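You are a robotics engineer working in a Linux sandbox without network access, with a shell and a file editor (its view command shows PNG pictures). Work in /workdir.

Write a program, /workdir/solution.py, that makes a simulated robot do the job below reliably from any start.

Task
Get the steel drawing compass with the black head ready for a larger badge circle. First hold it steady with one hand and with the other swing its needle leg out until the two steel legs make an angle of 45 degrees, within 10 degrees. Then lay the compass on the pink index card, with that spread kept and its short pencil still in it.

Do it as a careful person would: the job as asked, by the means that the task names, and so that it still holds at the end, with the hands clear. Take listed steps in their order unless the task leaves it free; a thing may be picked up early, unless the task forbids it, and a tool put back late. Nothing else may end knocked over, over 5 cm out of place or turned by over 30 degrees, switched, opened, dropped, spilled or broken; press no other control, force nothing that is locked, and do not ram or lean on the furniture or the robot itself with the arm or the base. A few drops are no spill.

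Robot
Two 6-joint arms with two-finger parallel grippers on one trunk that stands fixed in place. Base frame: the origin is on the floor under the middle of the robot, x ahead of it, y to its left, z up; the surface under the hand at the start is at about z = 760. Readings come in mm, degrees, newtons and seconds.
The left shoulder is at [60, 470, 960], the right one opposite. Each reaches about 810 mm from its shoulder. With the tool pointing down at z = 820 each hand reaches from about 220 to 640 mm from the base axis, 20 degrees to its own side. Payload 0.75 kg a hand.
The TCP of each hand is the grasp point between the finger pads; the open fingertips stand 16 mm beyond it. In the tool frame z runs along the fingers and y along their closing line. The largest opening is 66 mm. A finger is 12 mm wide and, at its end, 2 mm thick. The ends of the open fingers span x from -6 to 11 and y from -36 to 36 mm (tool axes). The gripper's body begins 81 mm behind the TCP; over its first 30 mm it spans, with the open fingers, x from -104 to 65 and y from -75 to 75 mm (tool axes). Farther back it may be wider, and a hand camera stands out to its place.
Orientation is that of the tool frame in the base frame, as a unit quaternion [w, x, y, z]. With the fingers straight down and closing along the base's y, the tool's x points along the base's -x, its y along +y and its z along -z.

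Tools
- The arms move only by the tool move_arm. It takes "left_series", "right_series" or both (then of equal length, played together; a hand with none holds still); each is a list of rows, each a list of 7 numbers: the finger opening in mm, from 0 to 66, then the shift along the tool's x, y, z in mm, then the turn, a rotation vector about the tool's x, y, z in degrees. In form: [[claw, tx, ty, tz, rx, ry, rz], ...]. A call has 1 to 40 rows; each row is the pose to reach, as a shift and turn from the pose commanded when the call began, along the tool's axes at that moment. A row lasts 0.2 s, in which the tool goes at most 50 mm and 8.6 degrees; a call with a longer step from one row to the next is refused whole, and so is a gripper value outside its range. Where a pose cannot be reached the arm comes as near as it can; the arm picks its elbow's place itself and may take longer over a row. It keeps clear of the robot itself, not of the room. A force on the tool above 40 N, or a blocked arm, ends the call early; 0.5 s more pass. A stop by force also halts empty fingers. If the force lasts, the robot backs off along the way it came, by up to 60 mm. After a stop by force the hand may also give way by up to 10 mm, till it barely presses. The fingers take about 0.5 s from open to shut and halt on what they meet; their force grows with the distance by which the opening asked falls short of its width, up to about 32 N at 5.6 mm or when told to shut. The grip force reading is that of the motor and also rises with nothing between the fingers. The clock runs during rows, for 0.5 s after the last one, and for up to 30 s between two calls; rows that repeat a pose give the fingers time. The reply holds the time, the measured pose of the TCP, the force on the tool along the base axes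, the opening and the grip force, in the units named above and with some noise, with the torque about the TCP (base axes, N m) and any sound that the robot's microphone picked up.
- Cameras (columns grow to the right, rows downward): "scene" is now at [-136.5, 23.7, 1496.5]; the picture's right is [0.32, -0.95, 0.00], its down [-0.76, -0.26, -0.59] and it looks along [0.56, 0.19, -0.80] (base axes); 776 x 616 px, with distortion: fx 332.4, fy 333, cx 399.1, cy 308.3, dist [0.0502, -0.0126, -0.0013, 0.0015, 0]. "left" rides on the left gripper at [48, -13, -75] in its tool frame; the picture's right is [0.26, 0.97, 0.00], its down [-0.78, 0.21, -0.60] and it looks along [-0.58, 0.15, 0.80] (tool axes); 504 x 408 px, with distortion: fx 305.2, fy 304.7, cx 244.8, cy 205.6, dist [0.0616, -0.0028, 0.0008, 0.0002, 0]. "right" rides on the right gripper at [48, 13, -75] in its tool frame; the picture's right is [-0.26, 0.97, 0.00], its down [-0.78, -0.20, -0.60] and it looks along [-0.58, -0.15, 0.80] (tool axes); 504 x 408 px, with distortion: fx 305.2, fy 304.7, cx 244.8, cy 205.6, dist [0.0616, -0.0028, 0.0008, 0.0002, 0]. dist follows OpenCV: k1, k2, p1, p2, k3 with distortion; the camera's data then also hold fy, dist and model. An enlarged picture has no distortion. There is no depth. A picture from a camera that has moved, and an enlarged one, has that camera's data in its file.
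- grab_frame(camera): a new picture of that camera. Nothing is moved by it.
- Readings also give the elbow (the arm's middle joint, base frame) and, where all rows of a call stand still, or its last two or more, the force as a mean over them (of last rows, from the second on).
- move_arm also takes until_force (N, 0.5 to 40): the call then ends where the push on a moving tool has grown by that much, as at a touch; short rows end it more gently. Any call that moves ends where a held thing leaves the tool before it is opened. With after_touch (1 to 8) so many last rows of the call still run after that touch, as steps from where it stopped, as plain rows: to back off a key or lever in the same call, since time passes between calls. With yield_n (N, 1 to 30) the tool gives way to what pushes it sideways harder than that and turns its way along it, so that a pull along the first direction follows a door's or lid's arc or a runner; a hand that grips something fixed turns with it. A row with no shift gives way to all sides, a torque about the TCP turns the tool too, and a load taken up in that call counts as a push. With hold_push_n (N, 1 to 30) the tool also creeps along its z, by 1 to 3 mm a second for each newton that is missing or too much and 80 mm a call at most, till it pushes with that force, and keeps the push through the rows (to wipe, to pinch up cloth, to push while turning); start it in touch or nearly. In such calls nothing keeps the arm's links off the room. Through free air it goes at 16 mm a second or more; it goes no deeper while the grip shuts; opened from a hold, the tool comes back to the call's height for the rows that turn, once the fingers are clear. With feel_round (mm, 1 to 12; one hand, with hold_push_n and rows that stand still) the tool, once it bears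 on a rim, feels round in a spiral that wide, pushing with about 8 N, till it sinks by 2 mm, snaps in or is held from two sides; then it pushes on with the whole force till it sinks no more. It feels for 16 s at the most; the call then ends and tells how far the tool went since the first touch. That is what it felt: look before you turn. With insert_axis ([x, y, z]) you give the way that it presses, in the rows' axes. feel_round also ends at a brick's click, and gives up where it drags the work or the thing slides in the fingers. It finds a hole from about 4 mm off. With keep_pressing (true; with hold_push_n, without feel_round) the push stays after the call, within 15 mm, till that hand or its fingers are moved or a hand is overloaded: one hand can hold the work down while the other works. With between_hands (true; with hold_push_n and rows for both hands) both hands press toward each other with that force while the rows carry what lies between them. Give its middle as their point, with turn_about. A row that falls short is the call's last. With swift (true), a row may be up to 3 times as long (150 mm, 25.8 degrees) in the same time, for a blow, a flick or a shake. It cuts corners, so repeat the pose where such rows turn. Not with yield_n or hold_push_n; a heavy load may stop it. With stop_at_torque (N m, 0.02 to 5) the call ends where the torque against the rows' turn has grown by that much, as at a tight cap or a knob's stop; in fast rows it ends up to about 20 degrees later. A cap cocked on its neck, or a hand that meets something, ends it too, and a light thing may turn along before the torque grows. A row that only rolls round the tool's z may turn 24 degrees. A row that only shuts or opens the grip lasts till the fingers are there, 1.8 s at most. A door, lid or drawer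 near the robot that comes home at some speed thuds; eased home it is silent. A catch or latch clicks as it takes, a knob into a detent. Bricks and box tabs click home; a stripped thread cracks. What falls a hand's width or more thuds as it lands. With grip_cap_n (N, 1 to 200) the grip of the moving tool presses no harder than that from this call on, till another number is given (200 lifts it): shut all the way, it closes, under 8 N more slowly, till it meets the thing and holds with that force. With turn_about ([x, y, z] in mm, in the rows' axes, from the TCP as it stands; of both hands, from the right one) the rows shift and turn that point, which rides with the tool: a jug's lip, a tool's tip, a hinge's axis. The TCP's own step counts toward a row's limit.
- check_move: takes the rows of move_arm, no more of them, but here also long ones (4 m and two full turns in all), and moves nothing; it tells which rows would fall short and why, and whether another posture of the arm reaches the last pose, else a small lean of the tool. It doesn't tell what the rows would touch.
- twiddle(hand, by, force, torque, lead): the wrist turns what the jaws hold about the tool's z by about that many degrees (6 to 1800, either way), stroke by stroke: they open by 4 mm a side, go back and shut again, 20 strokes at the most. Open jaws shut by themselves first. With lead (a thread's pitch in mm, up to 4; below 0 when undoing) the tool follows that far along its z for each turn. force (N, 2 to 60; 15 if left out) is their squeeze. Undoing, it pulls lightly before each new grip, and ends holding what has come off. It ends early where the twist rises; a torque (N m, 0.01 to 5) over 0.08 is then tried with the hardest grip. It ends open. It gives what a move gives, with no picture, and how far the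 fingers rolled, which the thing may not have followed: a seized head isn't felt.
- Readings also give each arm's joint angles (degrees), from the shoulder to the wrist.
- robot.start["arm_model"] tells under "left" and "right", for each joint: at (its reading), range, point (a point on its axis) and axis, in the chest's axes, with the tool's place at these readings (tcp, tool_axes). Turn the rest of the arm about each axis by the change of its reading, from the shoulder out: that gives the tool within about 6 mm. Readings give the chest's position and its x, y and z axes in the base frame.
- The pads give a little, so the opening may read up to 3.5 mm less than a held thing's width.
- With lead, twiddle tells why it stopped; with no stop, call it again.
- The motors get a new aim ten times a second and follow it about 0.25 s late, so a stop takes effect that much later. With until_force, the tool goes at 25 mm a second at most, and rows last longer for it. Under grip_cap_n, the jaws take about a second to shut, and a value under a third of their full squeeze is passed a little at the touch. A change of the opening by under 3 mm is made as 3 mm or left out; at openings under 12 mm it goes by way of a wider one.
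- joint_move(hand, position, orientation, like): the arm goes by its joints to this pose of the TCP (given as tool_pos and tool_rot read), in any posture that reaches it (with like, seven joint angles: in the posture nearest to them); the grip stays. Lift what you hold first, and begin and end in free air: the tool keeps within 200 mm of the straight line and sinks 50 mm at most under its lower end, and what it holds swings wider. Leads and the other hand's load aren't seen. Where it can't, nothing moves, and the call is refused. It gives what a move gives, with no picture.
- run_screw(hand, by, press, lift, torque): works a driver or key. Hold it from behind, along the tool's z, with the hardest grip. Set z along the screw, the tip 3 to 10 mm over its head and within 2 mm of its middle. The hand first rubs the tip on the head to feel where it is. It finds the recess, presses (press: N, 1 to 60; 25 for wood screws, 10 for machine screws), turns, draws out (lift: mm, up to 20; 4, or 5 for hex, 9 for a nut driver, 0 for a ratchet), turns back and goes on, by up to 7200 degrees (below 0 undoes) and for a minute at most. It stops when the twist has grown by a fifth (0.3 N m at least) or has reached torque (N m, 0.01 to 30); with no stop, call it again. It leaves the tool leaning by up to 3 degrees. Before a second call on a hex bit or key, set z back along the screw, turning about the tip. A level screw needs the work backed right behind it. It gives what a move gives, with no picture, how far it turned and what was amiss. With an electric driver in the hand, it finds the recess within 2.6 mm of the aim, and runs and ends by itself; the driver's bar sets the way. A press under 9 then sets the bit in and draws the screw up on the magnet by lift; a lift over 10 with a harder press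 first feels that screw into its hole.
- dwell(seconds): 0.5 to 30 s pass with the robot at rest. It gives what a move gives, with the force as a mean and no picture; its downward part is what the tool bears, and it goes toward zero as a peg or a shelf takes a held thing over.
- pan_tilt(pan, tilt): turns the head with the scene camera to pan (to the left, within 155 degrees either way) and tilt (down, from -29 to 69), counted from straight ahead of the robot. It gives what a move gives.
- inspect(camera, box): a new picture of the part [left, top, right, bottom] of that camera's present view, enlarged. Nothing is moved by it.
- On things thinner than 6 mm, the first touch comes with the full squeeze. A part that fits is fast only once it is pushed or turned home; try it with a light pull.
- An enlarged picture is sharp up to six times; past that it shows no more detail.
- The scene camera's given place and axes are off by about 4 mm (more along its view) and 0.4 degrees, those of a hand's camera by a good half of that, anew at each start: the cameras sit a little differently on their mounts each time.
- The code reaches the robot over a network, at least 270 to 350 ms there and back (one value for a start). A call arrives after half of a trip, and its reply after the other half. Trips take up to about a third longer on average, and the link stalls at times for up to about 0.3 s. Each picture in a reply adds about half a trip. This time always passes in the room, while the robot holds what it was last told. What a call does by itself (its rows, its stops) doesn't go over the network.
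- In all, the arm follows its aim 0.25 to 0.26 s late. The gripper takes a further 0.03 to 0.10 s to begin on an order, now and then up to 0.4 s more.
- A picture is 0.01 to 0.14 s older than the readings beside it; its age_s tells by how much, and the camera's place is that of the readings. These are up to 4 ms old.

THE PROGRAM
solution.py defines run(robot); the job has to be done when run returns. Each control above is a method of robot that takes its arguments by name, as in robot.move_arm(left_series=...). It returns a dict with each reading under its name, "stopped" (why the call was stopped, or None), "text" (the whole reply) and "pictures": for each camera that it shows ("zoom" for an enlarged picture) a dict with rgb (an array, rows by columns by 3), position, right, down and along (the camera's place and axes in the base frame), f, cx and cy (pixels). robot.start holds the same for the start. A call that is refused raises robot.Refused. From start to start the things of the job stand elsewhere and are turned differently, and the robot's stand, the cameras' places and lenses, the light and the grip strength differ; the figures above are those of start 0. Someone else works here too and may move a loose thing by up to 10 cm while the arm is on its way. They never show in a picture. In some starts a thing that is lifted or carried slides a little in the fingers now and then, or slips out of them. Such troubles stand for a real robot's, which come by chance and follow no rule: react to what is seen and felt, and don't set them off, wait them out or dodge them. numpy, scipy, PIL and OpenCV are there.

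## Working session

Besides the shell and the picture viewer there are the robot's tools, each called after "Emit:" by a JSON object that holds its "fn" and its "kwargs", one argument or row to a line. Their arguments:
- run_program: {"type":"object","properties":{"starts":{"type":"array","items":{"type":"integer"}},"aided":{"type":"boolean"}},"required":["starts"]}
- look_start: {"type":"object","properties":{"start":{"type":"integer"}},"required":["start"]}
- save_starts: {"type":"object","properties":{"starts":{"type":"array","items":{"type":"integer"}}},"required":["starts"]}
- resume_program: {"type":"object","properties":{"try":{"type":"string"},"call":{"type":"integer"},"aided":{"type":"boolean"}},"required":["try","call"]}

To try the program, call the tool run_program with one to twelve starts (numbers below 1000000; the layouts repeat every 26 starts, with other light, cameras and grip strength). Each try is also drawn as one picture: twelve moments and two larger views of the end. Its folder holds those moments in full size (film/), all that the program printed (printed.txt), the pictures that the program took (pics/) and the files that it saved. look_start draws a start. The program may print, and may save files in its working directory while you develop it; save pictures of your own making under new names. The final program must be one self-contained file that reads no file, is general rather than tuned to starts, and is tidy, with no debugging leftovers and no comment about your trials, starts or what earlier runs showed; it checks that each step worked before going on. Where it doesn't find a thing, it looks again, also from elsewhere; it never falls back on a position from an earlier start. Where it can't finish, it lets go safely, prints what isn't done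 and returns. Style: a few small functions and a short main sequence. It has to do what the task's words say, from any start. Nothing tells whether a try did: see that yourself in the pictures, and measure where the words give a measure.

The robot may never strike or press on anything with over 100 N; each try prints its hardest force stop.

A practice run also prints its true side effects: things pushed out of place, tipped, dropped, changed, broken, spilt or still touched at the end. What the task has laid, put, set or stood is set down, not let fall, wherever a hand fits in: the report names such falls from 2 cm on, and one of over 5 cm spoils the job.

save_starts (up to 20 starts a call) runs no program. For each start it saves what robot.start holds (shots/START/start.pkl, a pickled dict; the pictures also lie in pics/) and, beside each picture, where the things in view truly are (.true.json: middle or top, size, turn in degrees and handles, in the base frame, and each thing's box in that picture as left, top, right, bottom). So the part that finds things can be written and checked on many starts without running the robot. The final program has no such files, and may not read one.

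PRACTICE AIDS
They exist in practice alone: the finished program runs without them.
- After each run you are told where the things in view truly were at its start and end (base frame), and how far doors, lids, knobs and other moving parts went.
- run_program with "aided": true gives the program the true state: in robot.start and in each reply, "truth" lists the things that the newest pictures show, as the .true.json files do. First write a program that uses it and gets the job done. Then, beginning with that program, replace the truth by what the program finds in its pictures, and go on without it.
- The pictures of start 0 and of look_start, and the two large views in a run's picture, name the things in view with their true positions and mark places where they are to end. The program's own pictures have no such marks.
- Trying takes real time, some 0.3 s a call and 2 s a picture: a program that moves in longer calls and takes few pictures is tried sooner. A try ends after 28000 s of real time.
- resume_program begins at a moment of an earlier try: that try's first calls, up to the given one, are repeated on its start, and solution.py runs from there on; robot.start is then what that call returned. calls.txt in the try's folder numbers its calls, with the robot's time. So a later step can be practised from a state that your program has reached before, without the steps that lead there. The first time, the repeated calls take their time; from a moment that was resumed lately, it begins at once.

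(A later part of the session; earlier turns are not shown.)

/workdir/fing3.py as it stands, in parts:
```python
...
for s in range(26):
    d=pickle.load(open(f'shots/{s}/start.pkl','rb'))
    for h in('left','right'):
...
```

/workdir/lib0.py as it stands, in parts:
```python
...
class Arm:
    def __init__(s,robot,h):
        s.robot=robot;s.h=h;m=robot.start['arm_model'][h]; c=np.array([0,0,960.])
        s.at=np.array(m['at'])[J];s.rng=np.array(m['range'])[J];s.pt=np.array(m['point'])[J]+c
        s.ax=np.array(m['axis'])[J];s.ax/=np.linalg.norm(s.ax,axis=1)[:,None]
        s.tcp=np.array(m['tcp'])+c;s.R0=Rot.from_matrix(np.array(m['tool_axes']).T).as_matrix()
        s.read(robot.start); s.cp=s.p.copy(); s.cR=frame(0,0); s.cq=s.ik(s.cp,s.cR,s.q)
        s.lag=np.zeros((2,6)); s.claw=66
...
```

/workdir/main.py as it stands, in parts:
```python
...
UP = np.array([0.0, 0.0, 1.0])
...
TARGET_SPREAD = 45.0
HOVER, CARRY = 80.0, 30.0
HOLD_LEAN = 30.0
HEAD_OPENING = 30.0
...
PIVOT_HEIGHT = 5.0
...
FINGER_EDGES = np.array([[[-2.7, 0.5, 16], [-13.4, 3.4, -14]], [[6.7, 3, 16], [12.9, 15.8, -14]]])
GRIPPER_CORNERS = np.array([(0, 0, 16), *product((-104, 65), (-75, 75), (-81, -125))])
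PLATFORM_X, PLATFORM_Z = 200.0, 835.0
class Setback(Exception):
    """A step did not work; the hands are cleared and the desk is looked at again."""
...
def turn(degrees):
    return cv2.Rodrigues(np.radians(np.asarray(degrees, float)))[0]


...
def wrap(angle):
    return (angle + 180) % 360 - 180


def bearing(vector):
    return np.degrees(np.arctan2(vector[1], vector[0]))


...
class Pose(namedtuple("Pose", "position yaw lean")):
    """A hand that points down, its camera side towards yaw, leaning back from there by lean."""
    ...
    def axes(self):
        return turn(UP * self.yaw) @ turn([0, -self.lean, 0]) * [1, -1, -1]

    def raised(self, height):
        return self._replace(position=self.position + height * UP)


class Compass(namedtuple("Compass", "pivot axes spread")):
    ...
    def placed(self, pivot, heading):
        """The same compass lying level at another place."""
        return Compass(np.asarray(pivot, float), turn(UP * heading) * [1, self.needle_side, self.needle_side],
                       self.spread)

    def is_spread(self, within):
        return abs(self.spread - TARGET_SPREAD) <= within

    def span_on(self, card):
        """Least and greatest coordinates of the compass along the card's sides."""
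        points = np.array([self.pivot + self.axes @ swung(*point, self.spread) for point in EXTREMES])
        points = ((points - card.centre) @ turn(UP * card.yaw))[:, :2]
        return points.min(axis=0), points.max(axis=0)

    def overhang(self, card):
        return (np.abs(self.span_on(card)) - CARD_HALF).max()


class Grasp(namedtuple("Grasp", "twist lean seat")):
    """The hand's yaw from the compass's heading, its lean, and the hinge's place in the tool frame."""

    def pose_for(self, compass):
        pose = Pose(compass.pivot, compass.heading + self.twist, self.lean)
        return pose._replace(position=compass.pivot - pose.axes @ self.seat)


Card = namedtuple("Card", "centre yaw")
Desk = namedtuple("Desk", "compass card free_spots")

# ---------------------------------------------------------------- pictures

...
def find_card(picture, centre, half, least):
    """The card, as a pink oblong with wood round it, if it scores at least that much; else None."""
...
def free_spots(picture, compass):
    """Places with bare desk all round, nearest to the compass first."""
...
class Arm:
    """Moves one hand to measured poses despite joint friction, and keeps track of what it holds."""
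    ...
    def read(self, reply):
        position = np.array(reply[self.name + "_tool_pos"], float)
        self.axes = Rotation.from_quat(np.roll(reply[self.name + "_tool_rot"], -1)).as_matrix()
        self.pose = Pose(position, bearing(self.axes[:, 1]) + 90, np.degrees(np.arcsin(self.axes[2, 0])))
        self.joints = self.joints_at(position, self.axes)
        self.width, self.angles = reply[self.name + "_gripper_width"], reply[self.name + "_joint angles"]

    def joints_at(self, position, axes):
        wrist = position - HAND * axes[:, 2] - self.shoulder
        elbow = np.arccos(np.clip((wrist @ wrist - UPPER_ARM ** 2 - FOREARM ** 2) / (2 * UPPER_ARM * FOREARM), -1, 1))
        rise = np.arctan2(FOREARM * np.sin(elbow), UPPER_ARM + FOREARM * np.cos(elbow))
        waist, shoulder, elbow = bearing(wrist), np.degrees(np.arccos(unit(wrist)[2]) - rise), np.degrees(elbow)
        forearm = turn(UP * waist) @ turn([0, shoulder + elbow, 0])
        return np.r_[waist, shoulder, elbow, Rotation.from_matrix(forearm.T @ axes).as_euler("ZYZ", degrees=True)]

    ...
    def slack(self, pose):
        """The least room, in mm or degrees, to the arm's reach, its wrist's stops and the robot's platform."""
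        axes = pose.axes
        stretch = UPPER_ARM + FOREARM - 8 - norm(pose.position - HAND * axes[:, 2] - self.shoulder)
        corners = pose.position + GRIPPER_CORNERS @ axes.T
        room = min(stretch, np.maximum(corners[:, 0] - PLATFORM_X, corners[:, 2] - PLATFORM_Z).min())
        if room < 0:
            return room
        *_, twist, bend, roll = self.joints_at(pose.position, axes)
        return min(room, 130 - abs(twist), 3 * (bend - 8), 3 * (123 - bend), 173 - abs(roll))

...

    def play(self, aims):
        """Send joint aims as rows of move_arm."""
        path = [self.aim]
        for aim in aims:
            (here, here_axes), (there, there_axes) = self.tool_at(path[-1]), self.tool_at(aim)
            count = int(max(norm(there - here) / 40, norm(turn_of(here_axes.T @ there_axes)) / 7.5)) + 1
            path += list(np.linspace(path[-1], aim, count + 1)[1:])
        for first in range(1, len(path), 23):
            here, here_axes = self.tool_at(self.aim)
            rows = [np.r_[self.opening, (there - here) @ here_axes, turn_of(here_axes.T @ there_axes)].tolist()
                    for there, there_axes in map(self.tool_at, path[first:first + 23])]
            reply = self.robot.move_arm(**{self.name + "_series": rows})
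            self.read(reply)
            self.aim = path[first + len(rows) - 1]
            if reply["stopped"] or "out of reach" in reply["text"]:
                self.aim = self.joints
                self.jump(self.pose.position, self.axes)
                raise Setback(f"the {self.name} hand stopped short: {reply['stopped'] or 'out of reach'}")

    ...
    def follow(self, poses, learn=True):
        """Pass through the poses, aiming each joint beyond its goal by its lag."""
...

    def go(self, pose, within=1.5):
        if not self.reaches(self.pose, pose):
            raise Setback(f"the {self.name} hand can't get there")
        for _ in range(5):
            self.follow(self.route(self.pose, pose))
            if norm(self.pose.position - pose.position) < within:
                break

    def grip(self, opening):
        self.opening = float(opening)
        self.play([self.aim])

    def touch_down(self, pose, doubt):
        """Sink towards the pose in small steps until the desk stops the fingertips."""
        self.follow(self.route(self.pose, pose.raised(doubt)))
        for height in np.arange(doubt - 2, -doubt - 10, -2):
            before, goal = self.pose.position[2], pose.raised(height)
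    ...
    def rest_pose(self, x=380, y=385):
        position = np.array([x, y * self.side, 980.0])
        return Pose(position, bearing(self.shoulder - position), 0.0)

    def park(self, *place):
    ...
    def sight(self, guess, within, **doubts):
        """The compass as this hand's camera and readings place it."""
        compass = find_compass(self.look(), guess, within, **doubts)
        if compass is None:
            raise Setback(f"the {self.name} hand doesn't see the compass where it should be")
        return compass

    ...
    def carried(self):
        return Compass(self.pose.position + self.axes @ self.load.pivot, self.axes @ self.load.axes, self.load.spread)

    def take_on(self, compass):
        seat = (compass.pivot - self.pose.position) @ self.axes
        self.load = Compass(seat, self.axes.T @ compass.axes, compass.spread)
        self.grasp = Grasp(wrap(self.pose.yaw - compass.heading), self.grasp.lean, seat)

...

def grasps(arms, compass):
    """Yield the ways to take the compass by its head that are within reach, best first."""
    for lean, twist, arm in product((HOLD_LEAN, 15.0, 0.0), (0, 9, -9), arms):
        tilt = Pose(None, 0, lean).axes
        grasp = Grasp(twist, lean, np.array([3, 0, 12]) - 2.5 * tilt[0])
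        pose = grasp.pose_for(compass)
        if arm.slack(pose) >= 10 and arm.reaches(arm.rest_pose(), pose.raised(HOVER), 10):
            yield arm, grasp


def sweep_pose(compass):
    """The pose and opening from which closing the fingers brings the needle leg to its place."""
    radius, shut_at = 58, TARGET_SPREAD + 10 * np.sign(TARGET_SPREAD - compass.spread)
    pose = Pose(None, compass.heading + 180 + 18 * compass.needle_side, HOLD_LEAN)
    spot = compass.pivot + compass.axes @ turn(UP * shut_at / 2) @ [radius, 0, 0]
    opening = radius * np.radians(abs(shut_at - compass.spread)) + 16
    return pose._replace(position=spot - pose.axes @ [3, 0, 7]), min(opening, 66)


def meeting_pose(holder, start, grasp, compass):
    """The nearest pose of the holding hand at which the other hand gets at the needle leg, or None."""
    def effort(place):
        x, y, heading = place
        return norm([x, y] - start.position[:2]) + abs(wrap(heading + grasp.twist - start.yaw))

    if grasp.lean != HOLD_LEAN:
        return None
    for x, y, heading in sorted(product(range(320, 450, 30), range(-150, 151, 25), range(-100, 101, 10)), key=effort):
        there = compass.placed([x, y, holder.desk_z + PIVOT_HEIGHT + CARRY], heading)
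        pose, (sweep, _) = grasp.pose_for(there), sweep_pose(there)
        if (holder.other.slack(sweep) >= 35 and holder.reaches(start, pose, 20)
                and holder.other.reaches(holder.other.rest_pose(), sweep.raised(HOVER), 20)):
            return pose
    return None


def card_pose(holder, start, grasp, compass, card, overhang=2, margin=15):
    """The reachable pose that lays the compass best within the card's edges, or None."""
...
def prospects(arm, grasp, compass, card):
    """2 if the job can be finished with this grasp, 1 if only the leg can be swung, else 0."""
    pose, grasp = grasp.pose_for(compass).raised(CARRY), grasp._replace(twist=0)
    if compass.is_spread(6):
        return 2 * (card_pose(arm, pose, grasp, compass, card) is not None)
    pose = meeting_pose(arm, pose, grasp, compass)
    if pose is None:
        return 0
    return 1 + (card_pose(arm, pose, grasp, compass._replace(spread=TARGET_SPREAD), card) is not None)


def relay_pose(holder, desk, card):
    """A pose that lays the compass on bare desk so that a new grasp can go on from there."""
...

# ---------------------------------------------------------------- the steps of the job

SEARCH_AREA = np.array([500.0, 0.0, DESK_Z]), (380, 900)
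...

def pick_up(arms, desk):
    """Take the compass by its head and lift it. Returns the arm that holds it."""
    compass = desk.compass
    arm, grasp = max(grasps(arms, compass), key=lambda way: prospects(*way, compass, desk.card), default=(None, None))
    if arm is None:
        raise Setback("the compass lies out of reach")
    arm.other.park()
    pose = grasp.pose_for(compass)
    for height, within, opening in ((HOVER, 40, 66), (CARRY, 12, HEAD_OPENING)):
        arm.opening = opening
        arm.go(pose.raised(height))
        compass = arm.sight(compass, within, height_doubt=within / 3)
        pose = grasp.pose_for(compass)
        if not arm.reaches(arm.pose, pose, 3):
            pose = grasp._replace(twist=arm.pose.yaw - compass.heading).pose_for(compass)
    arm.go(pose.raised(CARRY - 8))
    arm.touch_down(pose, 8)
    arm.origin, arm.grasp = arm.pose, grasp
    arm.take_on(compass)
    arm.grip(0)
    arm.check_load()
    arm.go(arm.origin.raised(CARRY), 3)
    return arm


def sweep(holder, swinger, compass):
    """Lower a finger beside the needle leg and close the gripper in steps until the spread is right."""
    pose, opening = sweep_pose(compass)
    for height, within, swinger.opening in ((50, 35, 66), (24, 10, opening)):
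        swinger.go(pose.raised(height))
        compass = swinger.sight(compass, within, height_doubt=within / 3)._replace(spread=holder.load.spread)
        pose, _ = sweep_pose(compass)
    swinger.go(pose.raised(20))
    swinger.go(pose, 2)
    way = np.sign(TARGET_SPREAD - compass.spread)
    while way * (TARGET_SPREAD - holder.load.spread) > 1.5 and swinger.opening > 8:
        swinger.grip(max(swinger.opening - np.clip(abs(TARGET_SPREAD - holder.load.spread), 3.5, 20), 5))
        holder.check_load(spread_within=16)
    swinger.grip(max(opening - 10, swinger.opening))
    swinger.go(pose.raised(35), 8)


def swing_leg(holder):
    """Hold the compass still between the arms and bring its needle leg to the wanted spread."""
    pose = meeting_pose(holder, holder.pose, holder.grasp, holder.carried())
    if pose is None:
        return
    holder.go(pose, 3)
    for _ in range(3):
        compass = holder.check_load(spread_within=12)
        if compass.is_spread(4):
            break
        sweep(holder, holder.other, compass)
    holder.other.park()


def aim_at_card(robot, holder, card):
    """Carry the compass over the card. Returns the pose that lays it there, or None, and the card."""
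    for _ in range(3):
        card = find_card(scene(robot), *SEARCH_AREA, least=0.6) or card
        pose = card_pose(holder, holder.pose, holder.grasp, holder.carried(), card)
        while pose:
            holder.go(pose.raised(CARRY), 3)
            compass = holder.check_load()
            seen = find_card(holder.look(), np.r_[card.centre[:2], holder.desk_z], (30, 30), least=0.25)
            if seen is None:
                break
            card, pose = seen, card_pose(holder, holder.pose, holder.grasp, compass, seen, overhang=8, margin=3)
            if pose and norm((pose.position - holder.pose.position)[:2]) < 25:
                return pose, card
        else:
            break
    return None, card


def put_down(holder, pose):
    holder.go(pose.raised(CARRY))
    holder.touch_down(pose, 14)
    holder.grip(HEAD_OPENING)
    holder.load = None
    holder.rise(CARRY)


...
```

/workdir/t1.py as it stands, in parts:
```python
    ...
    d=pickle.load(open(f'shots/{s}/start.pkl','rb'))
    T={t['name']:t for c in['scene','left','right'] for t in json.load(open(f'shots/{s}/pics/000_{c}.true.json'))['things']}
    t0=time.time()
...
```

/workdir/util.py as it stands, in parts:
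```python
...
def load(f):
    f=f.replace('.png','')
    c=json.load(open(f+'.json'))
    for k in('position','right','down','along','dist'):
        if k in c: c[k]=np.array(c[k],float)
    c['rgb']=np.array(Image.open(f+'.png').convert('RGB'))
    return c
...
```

Emit:
{"fn": "run_program", "kwargs": {
  "starts": [1]
}}

```text
start 1: the program ran to its end; ended at 49 s after 104 calls; force stops 0; side effects: none; picture: runs/009_start1/film.png
truly, at the start (base frame, mm): drawing compass middle [412.0, 57.0, 765.0], turned -90.0 degrees; compass needle leg middle [419.0, 77.0, 764.0], turned to 23.6 degrees (shut 6.0, open 90.0); index card middle [396.0, -72.0, 761.0], turned -91.0 degrees; compass head middle [380.0, 80.0, 765.0], turned to 11.8 degrees (shut 0.0, open 48.0); short pencil middle [424.0, 44.0, 766.0], turned -15.0 degrees; compass clamp nut middle [438.0, 31.0, 766.0], turned to 0.0 degrees (shut 0.0, open 180.0); drawing sheet middle [588.0, 318.0, 760.0], its own corners [[487.0, 469.0, 760.0], [479.0, 172.0, 760.0], [689.0, 167.0, 760.0], [697.0, 464.0, 760.0]], 100% lying open; steel ruler middle [611.0, -66.0, 760.0], turned -90.0 degrees; large paper disc middle [525.0, -285.0, 760.0], its own corners [[497.0, -257.0, 760.0], [497.0, -313.0, 760.0], [553.0, -313.0, 760.0], [554.0, -257.0, 760.0]], 100% lying open; medium paper disc middle [520.0, -375.0, 760.0], its own corners [[493.0, -362.0, 760.0], [507.0, -402.0, 760.0], [547.0, -388.0, 760.0], [533.0, -348.0, 760.0]], 100% lying open; long pencil middle [735.0, 300.0, 764.0], turned -86.0 degrees; sketch pen middle [737.0, 21.0, 765.0], turned 2.0 degrees
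truly, at the end (base frame, mm): drawing compass middle [412.0, 57.0, 765.0], turned -90.0 degrees; compass needle leg middle [419.0, 77.0, 764.0], turned to 23.6 degrees (shut 6.0, open 90.0); index card middle [396.0, -72.0, 761.0], turned -91.0 degrees; medium paper disc middle [520.0, -375.0, 760.0], its own corners [[493.0, -362.0, 760.0], [507.0, -402.0, 760.0], [547.0, -388.0, 760.0], [533.0, -348.0, 760.0]], 100% lying open; small paper disc middle [515.0, -447.0, 760.0], its own corners [[495.0, -445.0, 760.0], [513.0, -467.0, 760.0], [535.0, -449.0, 760.0], [517.0, -427.0, 760.0]], 100% lying open; large paper disc middle [525.0, -285.0, 760.0], its own corners [[497.0, -257.0, 760.0], [497.0, -313.0, 760.0], [553.0, -313.0, 760.0], [554.0, -257.0, 760.0]], 100% lying open; ribbon middle [545.0, -523.0, 761.0], its own corners [[487.0, -510.0, 760.0], [489.0, -531.0, 760.0], [602.0, -534.0, 760.0], [600.0, -513.0, 760.0]], 100% lying open; drawing sheet middle [588.0, 318.0, 760.0], its own corners [[487.0, 469.0, 760.0], [479.0, 172.0, 760.0], [689.0, 167.0, 760.0], [697.0, 464.0, 760.0]], 100% lying open; ribbon middle [550.0, -575.0, 761.0], its own corners [[494.0, -559.0, 760.0], [495.0, -580.0, 760.0], [606.0, -591.0, 760.0], [606.0, -569.0, 760.0]], 100% lying open; safety pin middle [635.0, -420.0, 761.0], turned -55.0 degrees; paper offcut middle [540.0, 600.0, 760.0], its own corners [[513.0, 629.0, 760.0], [545.0, 561.0, 760.0], [567.0, 571.0, 760.0], [535.0, 639.0, 760.0]], 100% lying open; large paper disc middle [645.0, -300.0, 760.0], its own corners [[612.0, -277.0, 760.0], [622.0, -332.0, 760.0], [677.0, -323.0, 760.0], [668.0, -267.0, 760.0]], 100% lying open; compass head middle [380.0, 80.0, 765.0], turned to 11.8 degrees (shut 0.0, open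 48.0); ribbon middle [556.0, -627.0, 761.0], its own corners [[501.0, -607.0, 760.0], [500.0, -628.0, 761.0], [611.0, -646.0, 760.0], [612.0, -625.0, 760.0]], 100% lying open; round badge card middle [675.0, -500.0, 761.0], turned -90.0 degrees; paper offcut middle [635.0, 585.0, 760.0], its own corners [[647.0, 615.0, 760.0], [603.0, 578.0, 760.0], [623.0, 554.0, 760.0], [667.0, 592.0, 760.0]], 100% lying open
truly, parts that move: compass needle leg turns from 6 (shut) to 90 (open) degrees: 23.6 at the start, 23.6 to 23.6 on the way, 23.6 at the end; compass head turns from 0 (shut) to 48 (open) degrees: 11.8 at the start, 11.8 to 11.8 on the way, 11.8 at the end; compass clamp nut turns from 0 (shut) to 180 (open) degrees: 0 at the start, 0 to 0 on the way, 0 at the end
1.5 Pose(position=array([380.2, 383.4, 969.9]), yaw=np.float64(165.1815470693698), lean=np.float64(1.7333327152097293)) [ 0.26 -1.77  0.02  0.    0.01  0.31] clock: 1.5
left_tool_pos: [380.2, 383.4, 969.9]
left_tool_rot: [-0.015, 0.129, 0.992, 0.002]
left_force: [15.1, -3.4, 0.6]
left_wrist_torque: [0.2, 0.3, 0.01]
left_gripper_width: 65.9
left_finger_forc
3.4 Pose(position=array([ 381.2, -383.9,  971.1]), yaw=np.float64(194.94863698802274), lean=np.float64(1.7497395239849818)) [-0.2  -1.86  0.37  0.12 -0.26 -0.16] clock: 3.4
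left_tool_pos: [380.2, 384.7, 969.9]
left_tool_rot: [-0.015, 0.129, 0.992, 0.002]
left_force: [13.1, -4.6, 1.1]
left_wrist_torque: [0.19, 0.25, 0.02]
left_gripper_width: 65.9
left_finger_fo
left -60 [ 0.3  1.7 -0.3] [-0.37 -0.35  0.33  0.14 -0.56 -0.54]
left -20 [-0.3 -1.6  1.7] [-0.07  0.03  0.28  0.12 -0.54 -0.25]
left 20 [-5.1  0.4 -7.1] [ 0.21 -0.59 -0.91  0.06  0.33  0.43]
left 60 [-0.9  0.9 -0.6] [ 0.07  0.2  -1.23  0.08  0.5   0.17]
jump [ 0.   0.1 -0.2] [ 0.03 -0.16  0.14 -0.08 -0.22  0.06] 10.8
right -60 [ 0.4 -0.4  1. ] [ 0.   -0.31  0.57  0.13 -0.85 -0.08]
right -20 [ 0.7 -0.8  0.6] [ 0.12 -0.1   0.47  0.25 -0.6  -0.03]
right 20 [-4.5  0.  -6.3] [-0.26 -0.53 -0.79  0.29  0.28 -0.17]
right 60 [-0.9  1.   0. ] [-0.28 -0.11 -0.79 -0.02  0.11 -0.21]
jump [ 0.3 -0.1 -0.4] [ 0.06 -0.29  0.25 -0.04 -0.3   0.07] 18.5
```

```bash
cd /workdir && cat > t4.py <<'EOF'
from main import *
import pickle,re
out=pickle.load(open('runs/009_start1/cm.pkl','rb'))
for n,y,lean,z,yaw,k,t in out:
    m=re.search(r'row %d: ([^;]*); short by ([\d.]+) mm and ([\d.]+)'%k,t)
    first=re.search(r'short: (.*?)\(',t)
    if not m: print(y,lean,z,yaw,k,t[:130]); continue
    x=100+float(m.group(2)); p=Pose(np.array([x,y,z]),yaw,lean); c=p.position+GRIPPER_CORNERS@p.axes.T
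    print(y,lean,z,yaw,'x',x,m.group(3),m.group(1)[:30],first.group(1),k,'model',np.maximum(c[:,0]-200,c[:,2]-835).min().round())
EOF
python t4.py
```

```text
100 30 776 -40 13 left hand would fall short: row 11, 12, 13 (row 11: joint 6 at its end (1 is at the shoulder); short by 3.0 mm and 18.0 degrees; n
100 30 776 -20 12 left hand would fall short: row 11, 12 (row 11: joint 6 at its end (1 is at the shoulder); short by 12.0 mm and 39.0 degrees; no c
100 30 776 0 x 336.0 0.0 the arm would meet the robot's row 11  11 model -3.0
100 30 776 20 x 331.0 0.0 the arm would meet the robot's row 10  10 model -17.0
100 30 776 45 x 303.0 0.0 the arm would meet the robot's row 9  9 model -41.0
100 30 776 70 x 265.0 0.0 the arm would meet the robot's row 8  8 model -41.0
100 30 776 90 x 252.0 0.0 the arm would meet the robot's row 8  8 model -23.0
100 30 776 135 7 left hand would fall short: row 6, 7 (row 6: joint 2 at its end (1 is at the shoulder); short by 11.0 mm and 0.0 degrees; no clear
100 30 776 180 x 191.0 0.0 the arm would meet the robot's row 8  8 model -17.0
100 30 806 -40 13 left hand would fall short: row 11, 12, 13 (row 11: joint 6 at its end (1 is at the shoulder); short by 3.0 mm and 18.0 degrees; n
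100 30 806 -20 12 left hand would fall short: row 11, 12 (row 11: joint 6 at its end (1 is at the shoulder); short by 11.0 mm and 38.0 degrees; no c
100 30 806 0 x 223.0 0.0 the arm would meet the robot's row 11  11 model -11.0
100 30 806 20 x 276.0 0.0 the arm would meet the robot's row 10  10 model -11.0
100 30 806 45 x 250.0 0.0 the arm would meet the robot's row 9  9 model -11.0
100 30 806 70 x 246.0 0.0 the arm would meet the robot's row 8  8 model -11.0
100 30 806 90 x 235.0 0.0 the arm would meet the robot's row 8  8 model -11.0
100 30 806 135 x 215.0 0.0 the arm would meet the robot's row 7  7 model 9.0
100 30 806 180 x 194.0 0.0 the arm would meet the robot's row 8  8 model -14.0
100 30 856 -40 13 left hand would fall short: row 11, 12, 13 (row 11: joint 6 at its end (1 is at the shoulder); short by 3.0 mm and 18.0 degrees; a
100 30 856 -20 12 left hand would fall short: row 11, 12 (row 11: joint 6 at its end (1 is at the shoulder); short by 11.0 mm and 37.0 degrees; anot
100 30 856 0 11 every row is in reach
100 30 856 20 10 every row is in reach
100 30 856 45 9 every row is in reach
100 30 856 70 8 every row is in reach
100 30 856 90 8 every row is in reach
100 30 856 135 7 left hand would fall short: row 5 (row 5: joint 5 at its end (1 is at the shoulder); short by 11.0 mm and 1.0 degrees; another pos
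100 30 856 180 8 every row is in reach
100 15 776 -40 13 left hand would fall short: row 11, 12, 13 (row 11: joint 6 at its end (1 is at the shoulder); short by 3.0 mm and 18.0 degrees; n
100 15 776 -20 12 left hand would fall short: row 11, 12 (row 11: joint 6 at its end (1 is at the shoulder); short by 10.0 mm and 33.0 degrees; no c
100 15 776 0 x 217.0 0.0 the arm would meet the robot's row 11  11 model -8.0
100 15 776 20 x 235.0 0.0 the arm would meet the robot's row 10  10 model -8.0
100 15 776 45 x 249.0 0.0 the arm would meet the robot's row 9  9 model -8.0
100 15 776 70 x 246.0 0.0 the arm would meet the robot's row 8  8 model -8.0
100 15 776 90 x 238.0 0.0 the arm would meet the robot's row 7  7 model -8.0
100 15 776 135 x 228.0 0.0 the arm would meet the robot's row 7  7 model 25.0
100 15 776 180 x 191.0 0.0 the arm would meet the robot's row 8  8 model -13.0
100 0 776 -40 13 left hand would fall short: row 11, 12, 13 (row 11: joint 6 at its end (1 is at the shoulder); short by 2.0 mm and 17.0 degrees; n
100 0 776 -20 12 left hand would fall short: row 11, 12 (row 11: joint 6 at its end (1 is at the shoulder); short by 9.0 mm and 30.0 degrees; no cl
100 0 776 0 x 205.0 0.0 the arm would meet the robot's row 11  11 model 5.0
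100 0 776 20 x 224.0 0.0 the arm would meet the robot's row 10  10 model 22.0
100 0 776 45 x 239.0 0.0 the arm would meet the robot's row 9  9 model 22.0
100 0 776 70 x 242.0 0.0 the arm would meet the robot's row 8  8 model 22.0
100 0 776 90 x 238.0 0.0 the arm would meet the robot's row 7  7 model 22.0
100 0 776 135 x 239.0 0.0 the arm would meet the robot's row 7  7 model 22.0
100 0 776 180 x 205.0 0.0 the arm would meet the robot's row 8  8 model 5.0
300 30 776 -40 x 311.0 0.0 the arm would meet the robot's row 12  12 model -37.0
300 30 776 -20 12 left hand would fall short: row 11, 12 (row 11: joint 4 at its end (1 is at the shoulder); short by 4.0 mm and 9.0 degrees; no cle
300 30 776 0 x 336.0 0.0 the arm would meet the robot's row 11  11 model -3.0
300 30 776 20 x 331.0 0.0 the arm would meet the robot's row 10  10 model -17.0
300 30 776 45 x 303.0 0.0 the arm would meet the robot's row 9  9 model -41.0
300 30 776 70 x 266.0 0.0 the arm would meet the robot's row 8  8 model -41.0
300 30 776 90 x 253.0 0.0 the arm would meet the robot's row 7  7 model -22.0
300 30 776 135 x 221.0 0.0 the arm would meet the robot's row 5  5 model 15.0
300 30 776 180 x 192.0 0.0 the arm would meet the robot's row 5  5 model -16.0
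300 30 806 -40 x 277.0 0.0 the arm would meet the robot's row 12  12 model -11.0
300 30 806 -20 12 left hand would fall short: row 11, 12 (row 11: joint 6 at its end (1 is at the shoulder); short by 3.0 mm and 9.0 degrees; no cle
300 30 806 0 x 222.0 0.0 the arm would meet the robot's row 11  11 model -11.0
300 30 806 20 x 256.0 0.0 the arm would meet the robot's row 10  10 model -11.0
300 30 806 45 x 251.0 0.0 the arm would meet the robot's row 9  9 model -11.0
300 30 806 70 x 249.0 0.0 the arm would meet the robot's row 8  8 model -11.0
300 30 806 90 x 234.0 0.0 the arm would meet the robot's row 7  7 model -11.0
300 30 806 135 x 217.0 0.0 the arm would meet the robot's row 5  5 model 11.0
300 30 806 180 x 195.0 0.0 the arm would meet the robot's row 5  5 model -13.0
300 30 856 -40 x 262.0 0.0 joint 6 at its end (1 is at th row 12  12 model 39.0
300 30 856 -20 12 left hand would fall short: row 11, 12 (row 11: joint 6 at its end (1 is at the shoulder); short by 3.0 mm and 9.0 degrees; no cle
300 30 856 0 11 every row is in reach
300 30 856 20 10 every row is in reach
300 30 856 45 9 every row is in reach
300 30 856 70 8 every row is in reach
300 30 856 90 7 every row is in reach
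300 30 856 135 5 every row is in reach
300 30 856 180 5 every row is in reach
300 15 776 -40 x 256.0 1.0 the arm would meet the robot's row 12  12 model -8.0
300 15 776 -20 12 left hand would fall short: row 11, 12 (row 11: joint 6 at its end (1 is at the shoulder); short by 3.0 mm and 9.0 degrees; no cle
300 15 776 0 x 217.0 0.0 the arm would meet the robot's row 11  11 model -8.0
300 15 776 20 x 235.0 0.0 the arm would meet the robot's row 10  10 model -8.0
300 15 776 45 x 249.0 0.0 the arm would meet the robot's row 9  9 model -8.0
300 15 776 70 x 247.0 0.0 the arm would meet the robot's row 8  8 model -8.0
300 15 776 90 x 238.0 0.0 the arm would meet the robot's row 7  7 model -8.0
300 15 776 135 x 230.0 0.0 the arm would meet the robot's row 5  5 model 27.0
300 15 776 180 x 194.0 0.0 the arm would meet the robot's row 5  5 model -10.0
300 0 776 -40 x 273.0 1.0 joint 6 at its end (1 is at th row 12  12 model 22.0
300 0 776 -20 12 left hand would fall short: row 11, 12 (row 11: joint 6 at its end (1 is at the shoulder); short by 3.0 mm and 9.0 degrees; no cle
300 0 776 0 x 205.0 0.0 the arm would meet the robot's row 11  11 model 5.0
300 0 776 20 x 224.0 0.0 the arm would meet the robot's row 10  10 model 22.0
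300 0 776 45 x 239.0 0.0 the arm would meet the robot's row 9  9 model 22.0
300 0 776 70 x 244.0 0.0 the arm would meet the robot's row 7  7 model 22.0
300 0 776 90 x 236.0 0.0 the arm would meet the robot's row 6  6 model 22.0
300 0 776 135 x 241.0 0.0 the arm would meet the robot's row 5  5 model 22.0
300 0 776 180 x 206.0 0.0 the arm would meet the robot's row 5  5 model 6.0
```

```bash
cd /workdir && python - <<'EOF'
s=open('main.py').read()
s=s.replace("GRIPPER_CORNERS = np.array([(0, 0, 16), *product((-104, 65), (-75, 75), (-81, -125))])","GRIPPER_CORNERS = np.array([(-104, -20, -92), (-104, 20, -92), *product((-22, 5), (-48, 48), (-20,))])")
open('main.py','w').write(s)
EOF
cat > t3.py <<'EOF'
from main import *
import main,pickle,json,time,sys
np.set_printoptions(precision=0,suppress=True,linewidth=200)
class Rb: pass
def P(p): return None if p is None else (*map(int,p.position[:2]),int(wrap(p.yaw)))
def put(a,pose): a.pose=pose; a.axes=pose.axes
for s in (map(int,sys.argv[1:]) if sys.argv[1:] else range(26)):
    d=pickle.load(open(f'shots/{s}/start.pkl','rb')); rb=Rb(); rb.start=d
    T={t['name']:t for c in['scene','left','right'] for t in json.load(open(f'shots/{s}/pics/000_{c}.true.json'))['things']}
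    arms=Arm(rb,'left'),Arm(rb,'right'); arms[0].other,arms[1].other=arms[::-1]
    t0=time.time(); pic=d['pictures']['scene']
    card=find_card(pic,*SEARCH_AREA,least=0.1)
    tc=T['index card']; cc=np.array(tc['centre'],float)
    piv=np.array(T['compass head']['pivot'],float)
    comp=Compass(piv,turn(UP*(27.5 if s%26==6 else -17.5)),23.6)
    line=f"{s} card {cc[:2]} {tc['yaw']%180:.0f} err {(card.centre-cc)[:2]} {(card.yaw-tc['yaw']+90)%180-90:.0f} {find_card(pic,*SEARCH_AREA,least=0.6) is not None}"
    card=Card(cc,tc['yaw'])
    for rnd in range(4):
        desk=Desk(comp,card,free_spots(pic,Compass(piv,turn(UP*(27.5 if s%26==6 else -17.5)),23.6)))
        a,g=max(grasps(arms,comp),key=lambda w:prospects(*w,comp,card),default=(None,None))
        if a is None: line+=' NO GRASP'; break
        put(a,g.pose_for(comp)); a.origin=a.pose; a.grasp=g
        a.take_on(comp.placed(comp.pivot,a.pose.yaw)); put(a,a.pose.raised(CARRY))
        line+=f" | {a.name[0]} {g.twist},{g.lean:.0f}"
        if not comp.is_spread(6):
            m=meeting_pose(a,a.pose,a.grasp,a.carried()); line+=f" meet {P(m)}"
            if m: put(a,m); a.load=a.load._replace(spread=45)
        p=card_pose(a,a.pose,a.grasp,a.carried(),card) if a.load.is_spread(6) else None
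        if p:
            put(a,p); line+=f" card {P(p)} oh {a.carried().overhang(card):.0f} sl {a.slack(p):.0f}"; break
        p=relay_pose(a,desk,card); line+=f" relay {P(p)}{' ORIGIN' if p is a.origin else ''}"; put(a,p); comp=a.carried()
    print(line,round(time.time()-t0,1))
EOF
time python t3.py
```

```text
0 card [331. -35.] 73 err [ 4. -3.] 0 True | l 0,30 meet (345, -71, -40) relay (336, 87, 80) | l 0,30 card (346, -5, -107) oh -1 sl 77 19.4
1 card [396. -72.] 89 err [-1.  3.] 1 True | l 0,30 meet (345, -71, -40) relay (340, 72, 100) | r 0,30 card (368, -105, 73) oh -4 sl 28 8.3
2 card [417. -80.] 149 err [2. 1.] -0 True | l 0,30 meet (345, -71, -40) card (399, -44, -43) oh -3 sl 22 1.4
3 card [ 364. -165.] 145 err [ 8. -8.] -0 True | l 0,30 meet (345, -71, -40) card (349, -127, -47) oh -3 sl 22 1.4
4 card [ 419. -183.] 59 err [3. 1.] -0 True | r 0,30 meet (374, 22, 20) card (433, -150, -113) oh 0 sl 15 1.3
5 card [ 396. -142.] 74 err [16. -2.] 0 True | l 0,30 meet (345, -71, -40) relay (352, 77, 40) | r 0,30 card (392, -102, -90) oh 0 sl 25 4.2
6 card [679. 430.] 44 err [4. 3.] -1 True NO GRASP 0.6
7 card [277. -89.] 177 err [12.  1.] 0 True | l 0,30 meet (345, -71, -40) relay (361, 88, 100) | r 0,30 card (309, -117, 161) oh -4 sl 99 10.0
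8 card [316.  15.] 136 err [6. 6.] -0 True | l 0,30 meet (345, -71, -40) relay (424, 81, -17) ORIGIN | l 0,0 card (319, -22, 120) oh -4 sl 41 59.3
9 card [ 389. -128.] 145 err [ 8. -1.] -0 True | l 0,30 meet (345, -71, -40) card (374, -90, -47) oh -3 sl 19 1.5
10 card [ 421. -122.] 94 err [4. 2.] 0 True | l 0,30 meet (345, -71, -40) relay (370, 59, 20) | r 0,30 card (404, -86, -70) oh 0 sl 28 2.2
11 card [281. -61.] 174 err [8. 4.] 0 True | l 0,30 meet (345, -71, -40) relay (340, 80, 100) | r 0,30 card (311, -91, 158) oh -4 sl 99 9.9
12 card [ 333. -170.] 135 err [ 4. -3.] -0 True | l 0,30 meet (345, -71, -40) card (321, -134, -53) oh -2 sl 17 1.4
13 card [ 331. -195.] 4 err [ 9. -4.] -1 True | r 9,30 meet (404, 21, 30) card (366, -178, -160) oh 0 sl 81 1.2
14 card [454. -85.] 75 err [12.  0.] 2 True | l 0,30 meet (345, -71, -40) relay (340, 72, 100) | r 0,30 card (419, -110, 59) oh -4 sl 19 10.4
15 card [387. -55.] 23 err [13. -3.] 0 True | l 0,30 meet (345, -71, -40) relay (352, 77, 40) | r 0,30 card (353, -56, 19) oh -1 sl 18 3.9
16 card [ 346. -134.] 150 err [3. 2.] 0 True | l 0,30 meet (345, -71, -40) card (329, -93, -46) oh -4 sl 21 1.2
17 card [261. -37.] 129 err [11. -2.] -0 True | l 0,30 meet (345, -71, -40) relay (361, 88, 100) | r 0,30 card (261, -80, 113) oh -4 sl 20 9.7
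18 card [ 330. -102.] 168 err [7. 0.] 0 True | l 0,30 meet (345, -71, -40) relay (348, 80, 100) | r 0,30 card (357, -135, 152) oh -4 sl 101 25.9
19 card [ 334. -149.] 141 err [ 3. -5.] 0 True | l 0,30 meet (345, -71, -40) card (321, -110, -51) oh -3 sl 21 1.5
20 card [ 373. -115.] 42 err [2. 5.] -0 True | l 0,30 meet (345, -71, -40) relay (424, 81, -17) ORIGIN | l 0,30 relay (424, 81, -17) ORIGIN | l 0,30 relay (424, 81, -17) ORIGIN | l 0,30 relay (424, 81, -17) ORIGIN 26.9
21 card [331. -25.] 17 err [1. 7.] 2 True | l 0,30 meet (345, -71, -40) relay (327, 85, 100) | l 0,30 card (361, 2, -143) oh 2 sl 40 16.2
22 card [327. -71.] 134 err [5. 0.] 0 True | l 0,30 meet (345, -71, -40) card (316, -35, -54) oh -2 sl 18 1.4
23 card [310. -64.] 110 err [-4. -5.] 0 True | l 0,30 meet (345, -71, -40) relay (370, 67, 20) | r 0,30 card (310, -30, -73) oh -1 sl 17 5.9
24 card [333. -48.] 72 err [ 2. -1.] -0 True | l 0,30 meet (345, -71, -40) relay (348, 85, 100) | l 0,30 card (344, -15, -104) oh -0 sl 72 19.1
25 card [ 366. -125.] 71 err [ 3. -1.] -1 True | l 0,30 meet (345, -71, -40) relay (370, 59, 20) | r 0,30 card (373, -90, -100) oh 0 sl 16 2.2
real	4m7.483s
user	4m6.147s
sys	0m0.879s
```

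```bash
cd /workdir && python - <<'EOF'
import pickle,re
d=pickle.load(open('shots/1/start.pkl','rb')); print(d['arm_model']['left']['range'], d['arm_model']['right']['range'])
s=open('main.py').read()
def swap(a,b,new):
    global s
    i=s.index(a); j=s.index(b,i); s=s[:i]+new+s[j:]
swap("    def pose_for(self, compass):","Card = ",'''    def pose_for(self, compass, skew=0):
        pose = Pose(None, compass.heading + self.twist + skew, self.lean)
        return pose._replace(position=compass.pivot - pose.axes @ self.seat)

    def pickups(self, compass):
        """Poses that take the compass: square on, or askew where the wrist needs that."""
        return (self.pose_for(compass, skew) for skew in (0, 7, -7, 14, -14))


''')
swap("        return min(room, 130 - abs(twist)","    def play(",'''        return min(room, 165 - abs(twist), 4 * (bend - 5), 4 * (123 - bend), 173 - abs(roll))

    def reaches(self, goal):
        """Whether the direct route to the goal is open."""
        route = self.route(self.pose, goal)
        wrist = [self.joints_at(pose.position, pose.axes)[3:] for pose in [self.pose] + route]
        return self.slack(goal) > 0 and np.abs(np.diff(wrist, axis=0)).max() < 90 and min(map(self.slack, route)) > -4

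''')
swap("    def go(self, pose","    def grip(",'''    def go(self, pose, within=1.5):
        if not self.reaches(pose):
            raise Setback(f"the {self.name} hand can't get there")
        for _ in range(5):
            self.follow(self.route(self.pose, pose))
            if norm(self.pose.position - pose.position) < within:
                break

    def travel(self, pose, within=3):
        """Like go, but turns round nearer to the shoulder if the wrist's stop lies in the way."""
        if not self.reaches(pose):
            spot = np.array([400, 240 * self.side, max(pose.position[2], self.pose.position[2])])
            self.go(Pose(spot, bearing(self.shoulder - spot), pose.lean), 20)
        self.go(pose, within)

''')
swap("def grasps(arms, compass):","def sweep_pose(","")
swap("def meeting_pose(","# ---------------------------------------------------------------- the steps",'''def meeting_pose(holder, grasp, compass):
    """The nearest pose of the holding hand at which the other hand gets at the needle leg, or None."""
    poses = []
    for x, y, heading in product(range(320, 450, 30), range(-150, 151, 25), range(-100, 101, 10)):
        there = compass.placed([x, y, holder.desk_z + PIVOT_HEIGHT + CARRY], heading)
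        pose = grasp.pose_for(there)
        if holder.slack(pose) >= 20 and holder.other.slack(sweep_pose(there)[0]) >= 35:
            poses.append(pose)
    return min(poses, key=holder.effort, default=None)


def card_pose(holder, grasp, compass, card, overhang=2, margin=15):
    """The reachable pose that lays the compass best within the card's edges, or None."""
    options = []
    for heading in np.arange(0, 360, 4) + card.yaw:
        there = compass.placed([*card.centre[:2], holder.desk_z + PIVOT_HEIGHT], heading)
        there = there._replace(pivot=there.pivot - turn(UP * card.yaw) @ [*np.mean(there.span_on(card), axis=0), 0])
        pose = grasp.pose_for(there)
        if there.overhang(card) <= overhang and holder.slack(pose) >= margin:
            options.append((there.overhang(card) + holder.effort(pose) / 50, heading, pose))
    return min(options)[2] if options else None


def ranked_grasps(arms, compass, card):
    """Ways to hold the compass, best first. Rank 2 can finish the job, 1 can swing the leg, 0 can only carry."""
    ways = []
    for lean, arm in product((HOLD_LEAN, 15.0, 0.0), arms):
        grasp = Grasp(0, lean, np.array([3, 0, 12]) - 2.5 * Pose(None, 0, lean).axes[0])
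        lays = card_pose(arm, grasp, compass._replace(spread=TARGET_SPREAD), card) is not None
        if compass.is_spread(6):
            rank = 2 * lays
        else:
            rank = 1 + lays if lean == HOLD_LEAN and meeting_pose(arm, grasp, compass) else 0
        ways.append((rank, arm, grasp))
    return sorted(ways, key=lambda way: -way[0])


def relay_pose(holder, desk, card):
    """A pose that lays the compass on bare desk so that a new grasp can go on from there."""
    compass = holder.carried()
    ways = [(arm, grasp) for rank, arm, grasp in ranked_grasps((holder, holder.other), compass, card) if rank]
    spots = [spot for spot in desk.free_spots if norm((spot - card.centre)[:2]) > 120]
    for (arm, grasp), spot, change in product(ways, spots, sorted(range(-165, 181, 15), key=abs)):
        there = compass.placed([0, 0, 0], compass.heading + change)
        there = there._replace(pivot=[*spot[:2], holder.desk_z + PIVOT_HEIGHT] - there.middle)
        pose = holder.grasp.pose_for(there)
        if holder.slack(pose) >= 20 and arm.slack(grasp.pose_for(there)) >= 40:
            return pose
    return holder.origin


''')
s=s.replace('''    def reaches(self, goal):''','''    def effort(self, goal):
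        """The way to the goal and the wrist's roll on it, as one number."""
        return norm(goal.position - self.pose.position) + abs(self.joints_at(goal.position, goal.axes)[5] - self.joints[5])

    def reaches(self, goal):''')
swap("def pick_up(","    arm.go(pose.raised(CARRY - 8))",'''def choose_grasp(arms, desk):
    for _, arm, grasp in ranked_grasps(arms, desk.compass, desk.card):
        for pose in grasp.pickups(desk.compass):
            if arm.slack(pose) >= 12:
                return arm, grasp, pose
    raise Setback("the compass lies out of reach")


def pick_up(arms, desk):
    """Take the compass by its head and lift it. Returns the arm that holds it."""
    arm, grasp, pose = choose_grasp(arms, desk)
    arm.other.park()
    compass = desk.compass
    for height, within, arm.opening in ((HOVER, 40, 66), (CARRY, 12, HEAD_OPENING)):
        arm.travel(pose.raised(height))
        compass = arm.sight(compass, within, height_doubt=within / 3)
        pose = next(filter(arm.reaches, grasp.pickups(compass)), None)
        if pose is None:
            raise Setback("the compass lies too far off")
''')
s=s.replace("        swinger.go(pose.raised(height))\n","        swinger.travel(pose.raised(height))\n")
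s=s.replace("meeting_pose(holder, holder.pose, holder.grasp, holder.carried())","meeting_pose(holder, holder.grasp, holder.carried())")
s=s.replace("    if pose is None:\n        return\n    holder.go(pose, 3)","    if pose is None or holder.grasp.lean != HOLD_LEAN:\n        return\n    holder.travel(pose)")
s=s.replace("card_pose(holder, holder.pose, holder.grasp,","card_pose(holder, holder.grasp,")
s=s.replace("            holder.go(pose.raised(CARRY), 3)\n","            holder.travel(pose.raised(CARRY))\n")
s=s.replace("    holder.go(pose.raised(CARRY))\n","    holder.travel(pose.raised(CARRY), 1.5)\n")
open('main.py','w').write(s)
t=open('t3.py').read()
t=t.replace("def put(a,pose): a.pose=pose; a.axes=pose.axes","""def put(a,pose): a.pose=pose; a.axes=pose.axes; a.joints=a.joints_at(pose.position,pose.axes)
def trav(a,pose):
    r=''
    if not a.reaches(pose):
        spot = np.array([400, 240 * a.side, max(pose.position[2], a.pose.position[2])]); v=Pose(spot, bearing(a.shoulder - spot), pose.lean)
        r='(via)' if a.reaches(v) else '(VIA FAIL1)'; put(a,v)
        if not a.reaches(pose): r+='(VIA FAIL2)'
    put(a,pose); return r""")
i=t.index("        a,g=max(grasps"); j=t.index("    print(line")
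t=t[:i]+'''        for a in arms: put(a,a.rest_pose())
        try: a,g,p=choose_grasp(arms,desk)
        except Setback: line+=' NO GRASP'; break
        line+=f" | {a.name[0]} {wrap(p.yaw-comp.heading):.0f},{g.lean:.0f} sl{a.slack(p):.0f}"+trav(a,p.raised(HOVER))+trav(a,p)
        a.origin=a.pose; a.grasp=g
        a.take_on(comp.placed(comp.pivot,a.pose.yaw)); put(a,a.pose.raised(CARRY))
        if not comp.is_spread(6):
            m=meeting_pose(a,a.grasp,a.carried()); line+=f" meet {P(m)}"
            if m: line+=trav(a,m); line+=trav(a.other,sweep_pose(a.carried())[0].raised(50)); a.load=a.load._replace(spread=45)
        p=card_pose(a,a.grasp,a.carried(),card) if a.load.is_spread(6) else None
        if p:
            line+=trav(a,p.raised(CARRY))+trav(a,p); line+=f" card {P(p)} oh {a.carried().overhang(card):.0f} sl {a.slack(p):.0f}"; break
        p=relay_pose(a,desk,card); line+=f" relay {P(p)}{' ORIGIN' if p is a.origin else ''}"+trav(a,p.raised(CARRY))+trav(a,p); comp=a.carried()
'''+t[j:]
t=t.replace(""" err {(card.centre-cc)[:2]} {(card.yaw-tc['yaw']+90)%180-90:.0f} {find_card(pic,*SEARCH_AREA,least=0.6) is not None}""","").replace("    card=find_card(pic,*SEARCH_AREA,least=0.1)\n","")
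open('t3.py','w').write(t)
EOF
time python t3.py
```

```text
[[-175.0, 175.0], [-104.0, 70.0], [0.0, 0.0], [2.0, 178.0], [-175.0, 175.0], [-105.0, 126.0], [-175.0, 175.0]] [[-175.0, 175.0], [-104.0, 70.0], [0.0, 0.0], [2.0, 178.0], [-175.0, 175.0], [-105.0, 126.0], [-175.0, 175.0]]
0 card [331. -35.] 73 | l 0,30 sl59 meet (345, -71, -40)(via) card (366, -10, -122) oh -4 sl 62 0.8
1 card [396. -72.] 89 | l 0,30 sl38 meet (345, -71, -40)(via) card (423, -38, -107) oh -4 sl 28 0.8
2 card [417. -80.] 149 | l 0,30 sl38 meet (345, -71, -40) card (399, -44, -43) oh -3 sl 22 0.8
3 card [ 364. -165.] 145 | l 0,30 sl38 meet (345, -71, -40) card (351, -123, -51) oh -4 sl 16 0.7
4 card [ 419. -183.] 59 | r 0,30 sl23 meet (374, 22, 20) card (425, -144, -105) oh 0 sl 22 0.8
5 card [ 396. -142.] 74 | l 0,30 sl38 meet (381, 131, -100)(via) card (392, -102, -90) oh 0 sl 20 0.8
6 card [679. 430.] 44 | l 7,30 sl14 meet (351, 156, -100)(via)(via) card (635, 425, 28) oh -4 sl 57 0.8
7 card [277. -89.] 177 | l 0,30 sl38 meet (351, 156, -100)(via) relay (358, 88, 95) | r 0,30 sl46 card (309, -117, 161) oh -4 sl 99 1.2
8 card [316.  15.] 136 | l 0,30 sl63 meet (345, -71, -40)(via) card (311, 60, -68) oh 0 sl 17 0.8
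9 card [ 389. -128.] 145 | l 0,30 sl63 meet (345, -71, -40) card (374, -90, -47) oh -3 sl 19 0.8
10 card [ 421. -122.] 94 | l 0,30 sl38 meet (345, -71, -40)(via) card (425, -88, -86) oh -1 sl 16 0.8
11 card [281. -61.] 174 | l 0,30 sl38 meet (381, 131, -100)(via) relay (372, 59, 35)(via) | r 0,30 sl40(via) card (311, -91, 158) oh -4 sl 99 1.2
12 card [ 333. -170.] 135 | l 0,30 sl38 meet (345, -71, -40) card (321, -134, -53) oh -2 sl 17 0.8
13 card [ 331. -195.] 4 | r 7,30 sl15 meet (404, 21, 30)(via) card (366, -219, 168) oh -4 sl 133 0.8
14 card [454. -85.] 75 | l 0,30 sl38 meet (345, -71, -40)(via) card (449, -45, -89) oh 0 sl 29 0.8
15 card [387. -55.] 23 | l 0,30 sl38 meet (381, 131, -100)(via) relay (372, 59, 35)(via) | r 0,30 sl40 card (353, -56, 19) oh -1 sl 18 1.2
16 card [ 346. -134.] 150 | l 0,30 sl38 meet (351, 156, -100)(via)(via) card (329, -93, -46) oh -4 sl 21 0.8
17 card [261. -37.] 129 | l 0,30 sl38 meet (351, 156, -100)(via) relay (358, 88, 95) | r 0,30 sl46 card (261, -80, 113) oh -4 sl 20 1.1
18 card [ 330. -102.] 168 | l 0,30 sl61 meet (411, 106, -100)(via) relay (378, 67, 20)(via) | r 0,30 sl43(via) card (357, -135, 152) oh -4 sl 116 1.3
19 card [ 334. -149.] 141 | l 0,30 sl38 meet (345, -71, -40) card (321, -110, -51) oh -3 sl 21 0.9
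20 card [ 373. -115.] 42 | l 0,30 sl63 meet (345, -71, -40) relay (399, 59, 20) | r 0,30 sl45(via) card (357, -152, 62) oh 2 sl 20 1.2
21 card [331. -25.] 17 | l 0,30 sl59 meet (345, -71, -40)(via) card (362, -5, -151) oh 0 sl 19 0.9
22 card [327. -71.] 134 | l 0,30 sl38 meet (345, -71, -40) card (316, -35, -54) oh -2 sl 18 0.9
23 card [310. -64.] 110 | l 0,30 sl38 meet (381, 131, -100)(via) card (323, -22, -86) oh -4 sl 50 0.9
24 card [333. -48.] 72 | l 0,30 sl59 meet (345, -71, -40)(via) card (368, -23, -123) oh -4 sl 48 0.9
25 card [ 366. -125.] 71 | l 0,30 sl38 meet (345, -71, -40)(via) card (378, -93, -105) oh -0 sl 18 0.9
real	0m24.339s
user	0m24.019s
sys	0m0.241s
```

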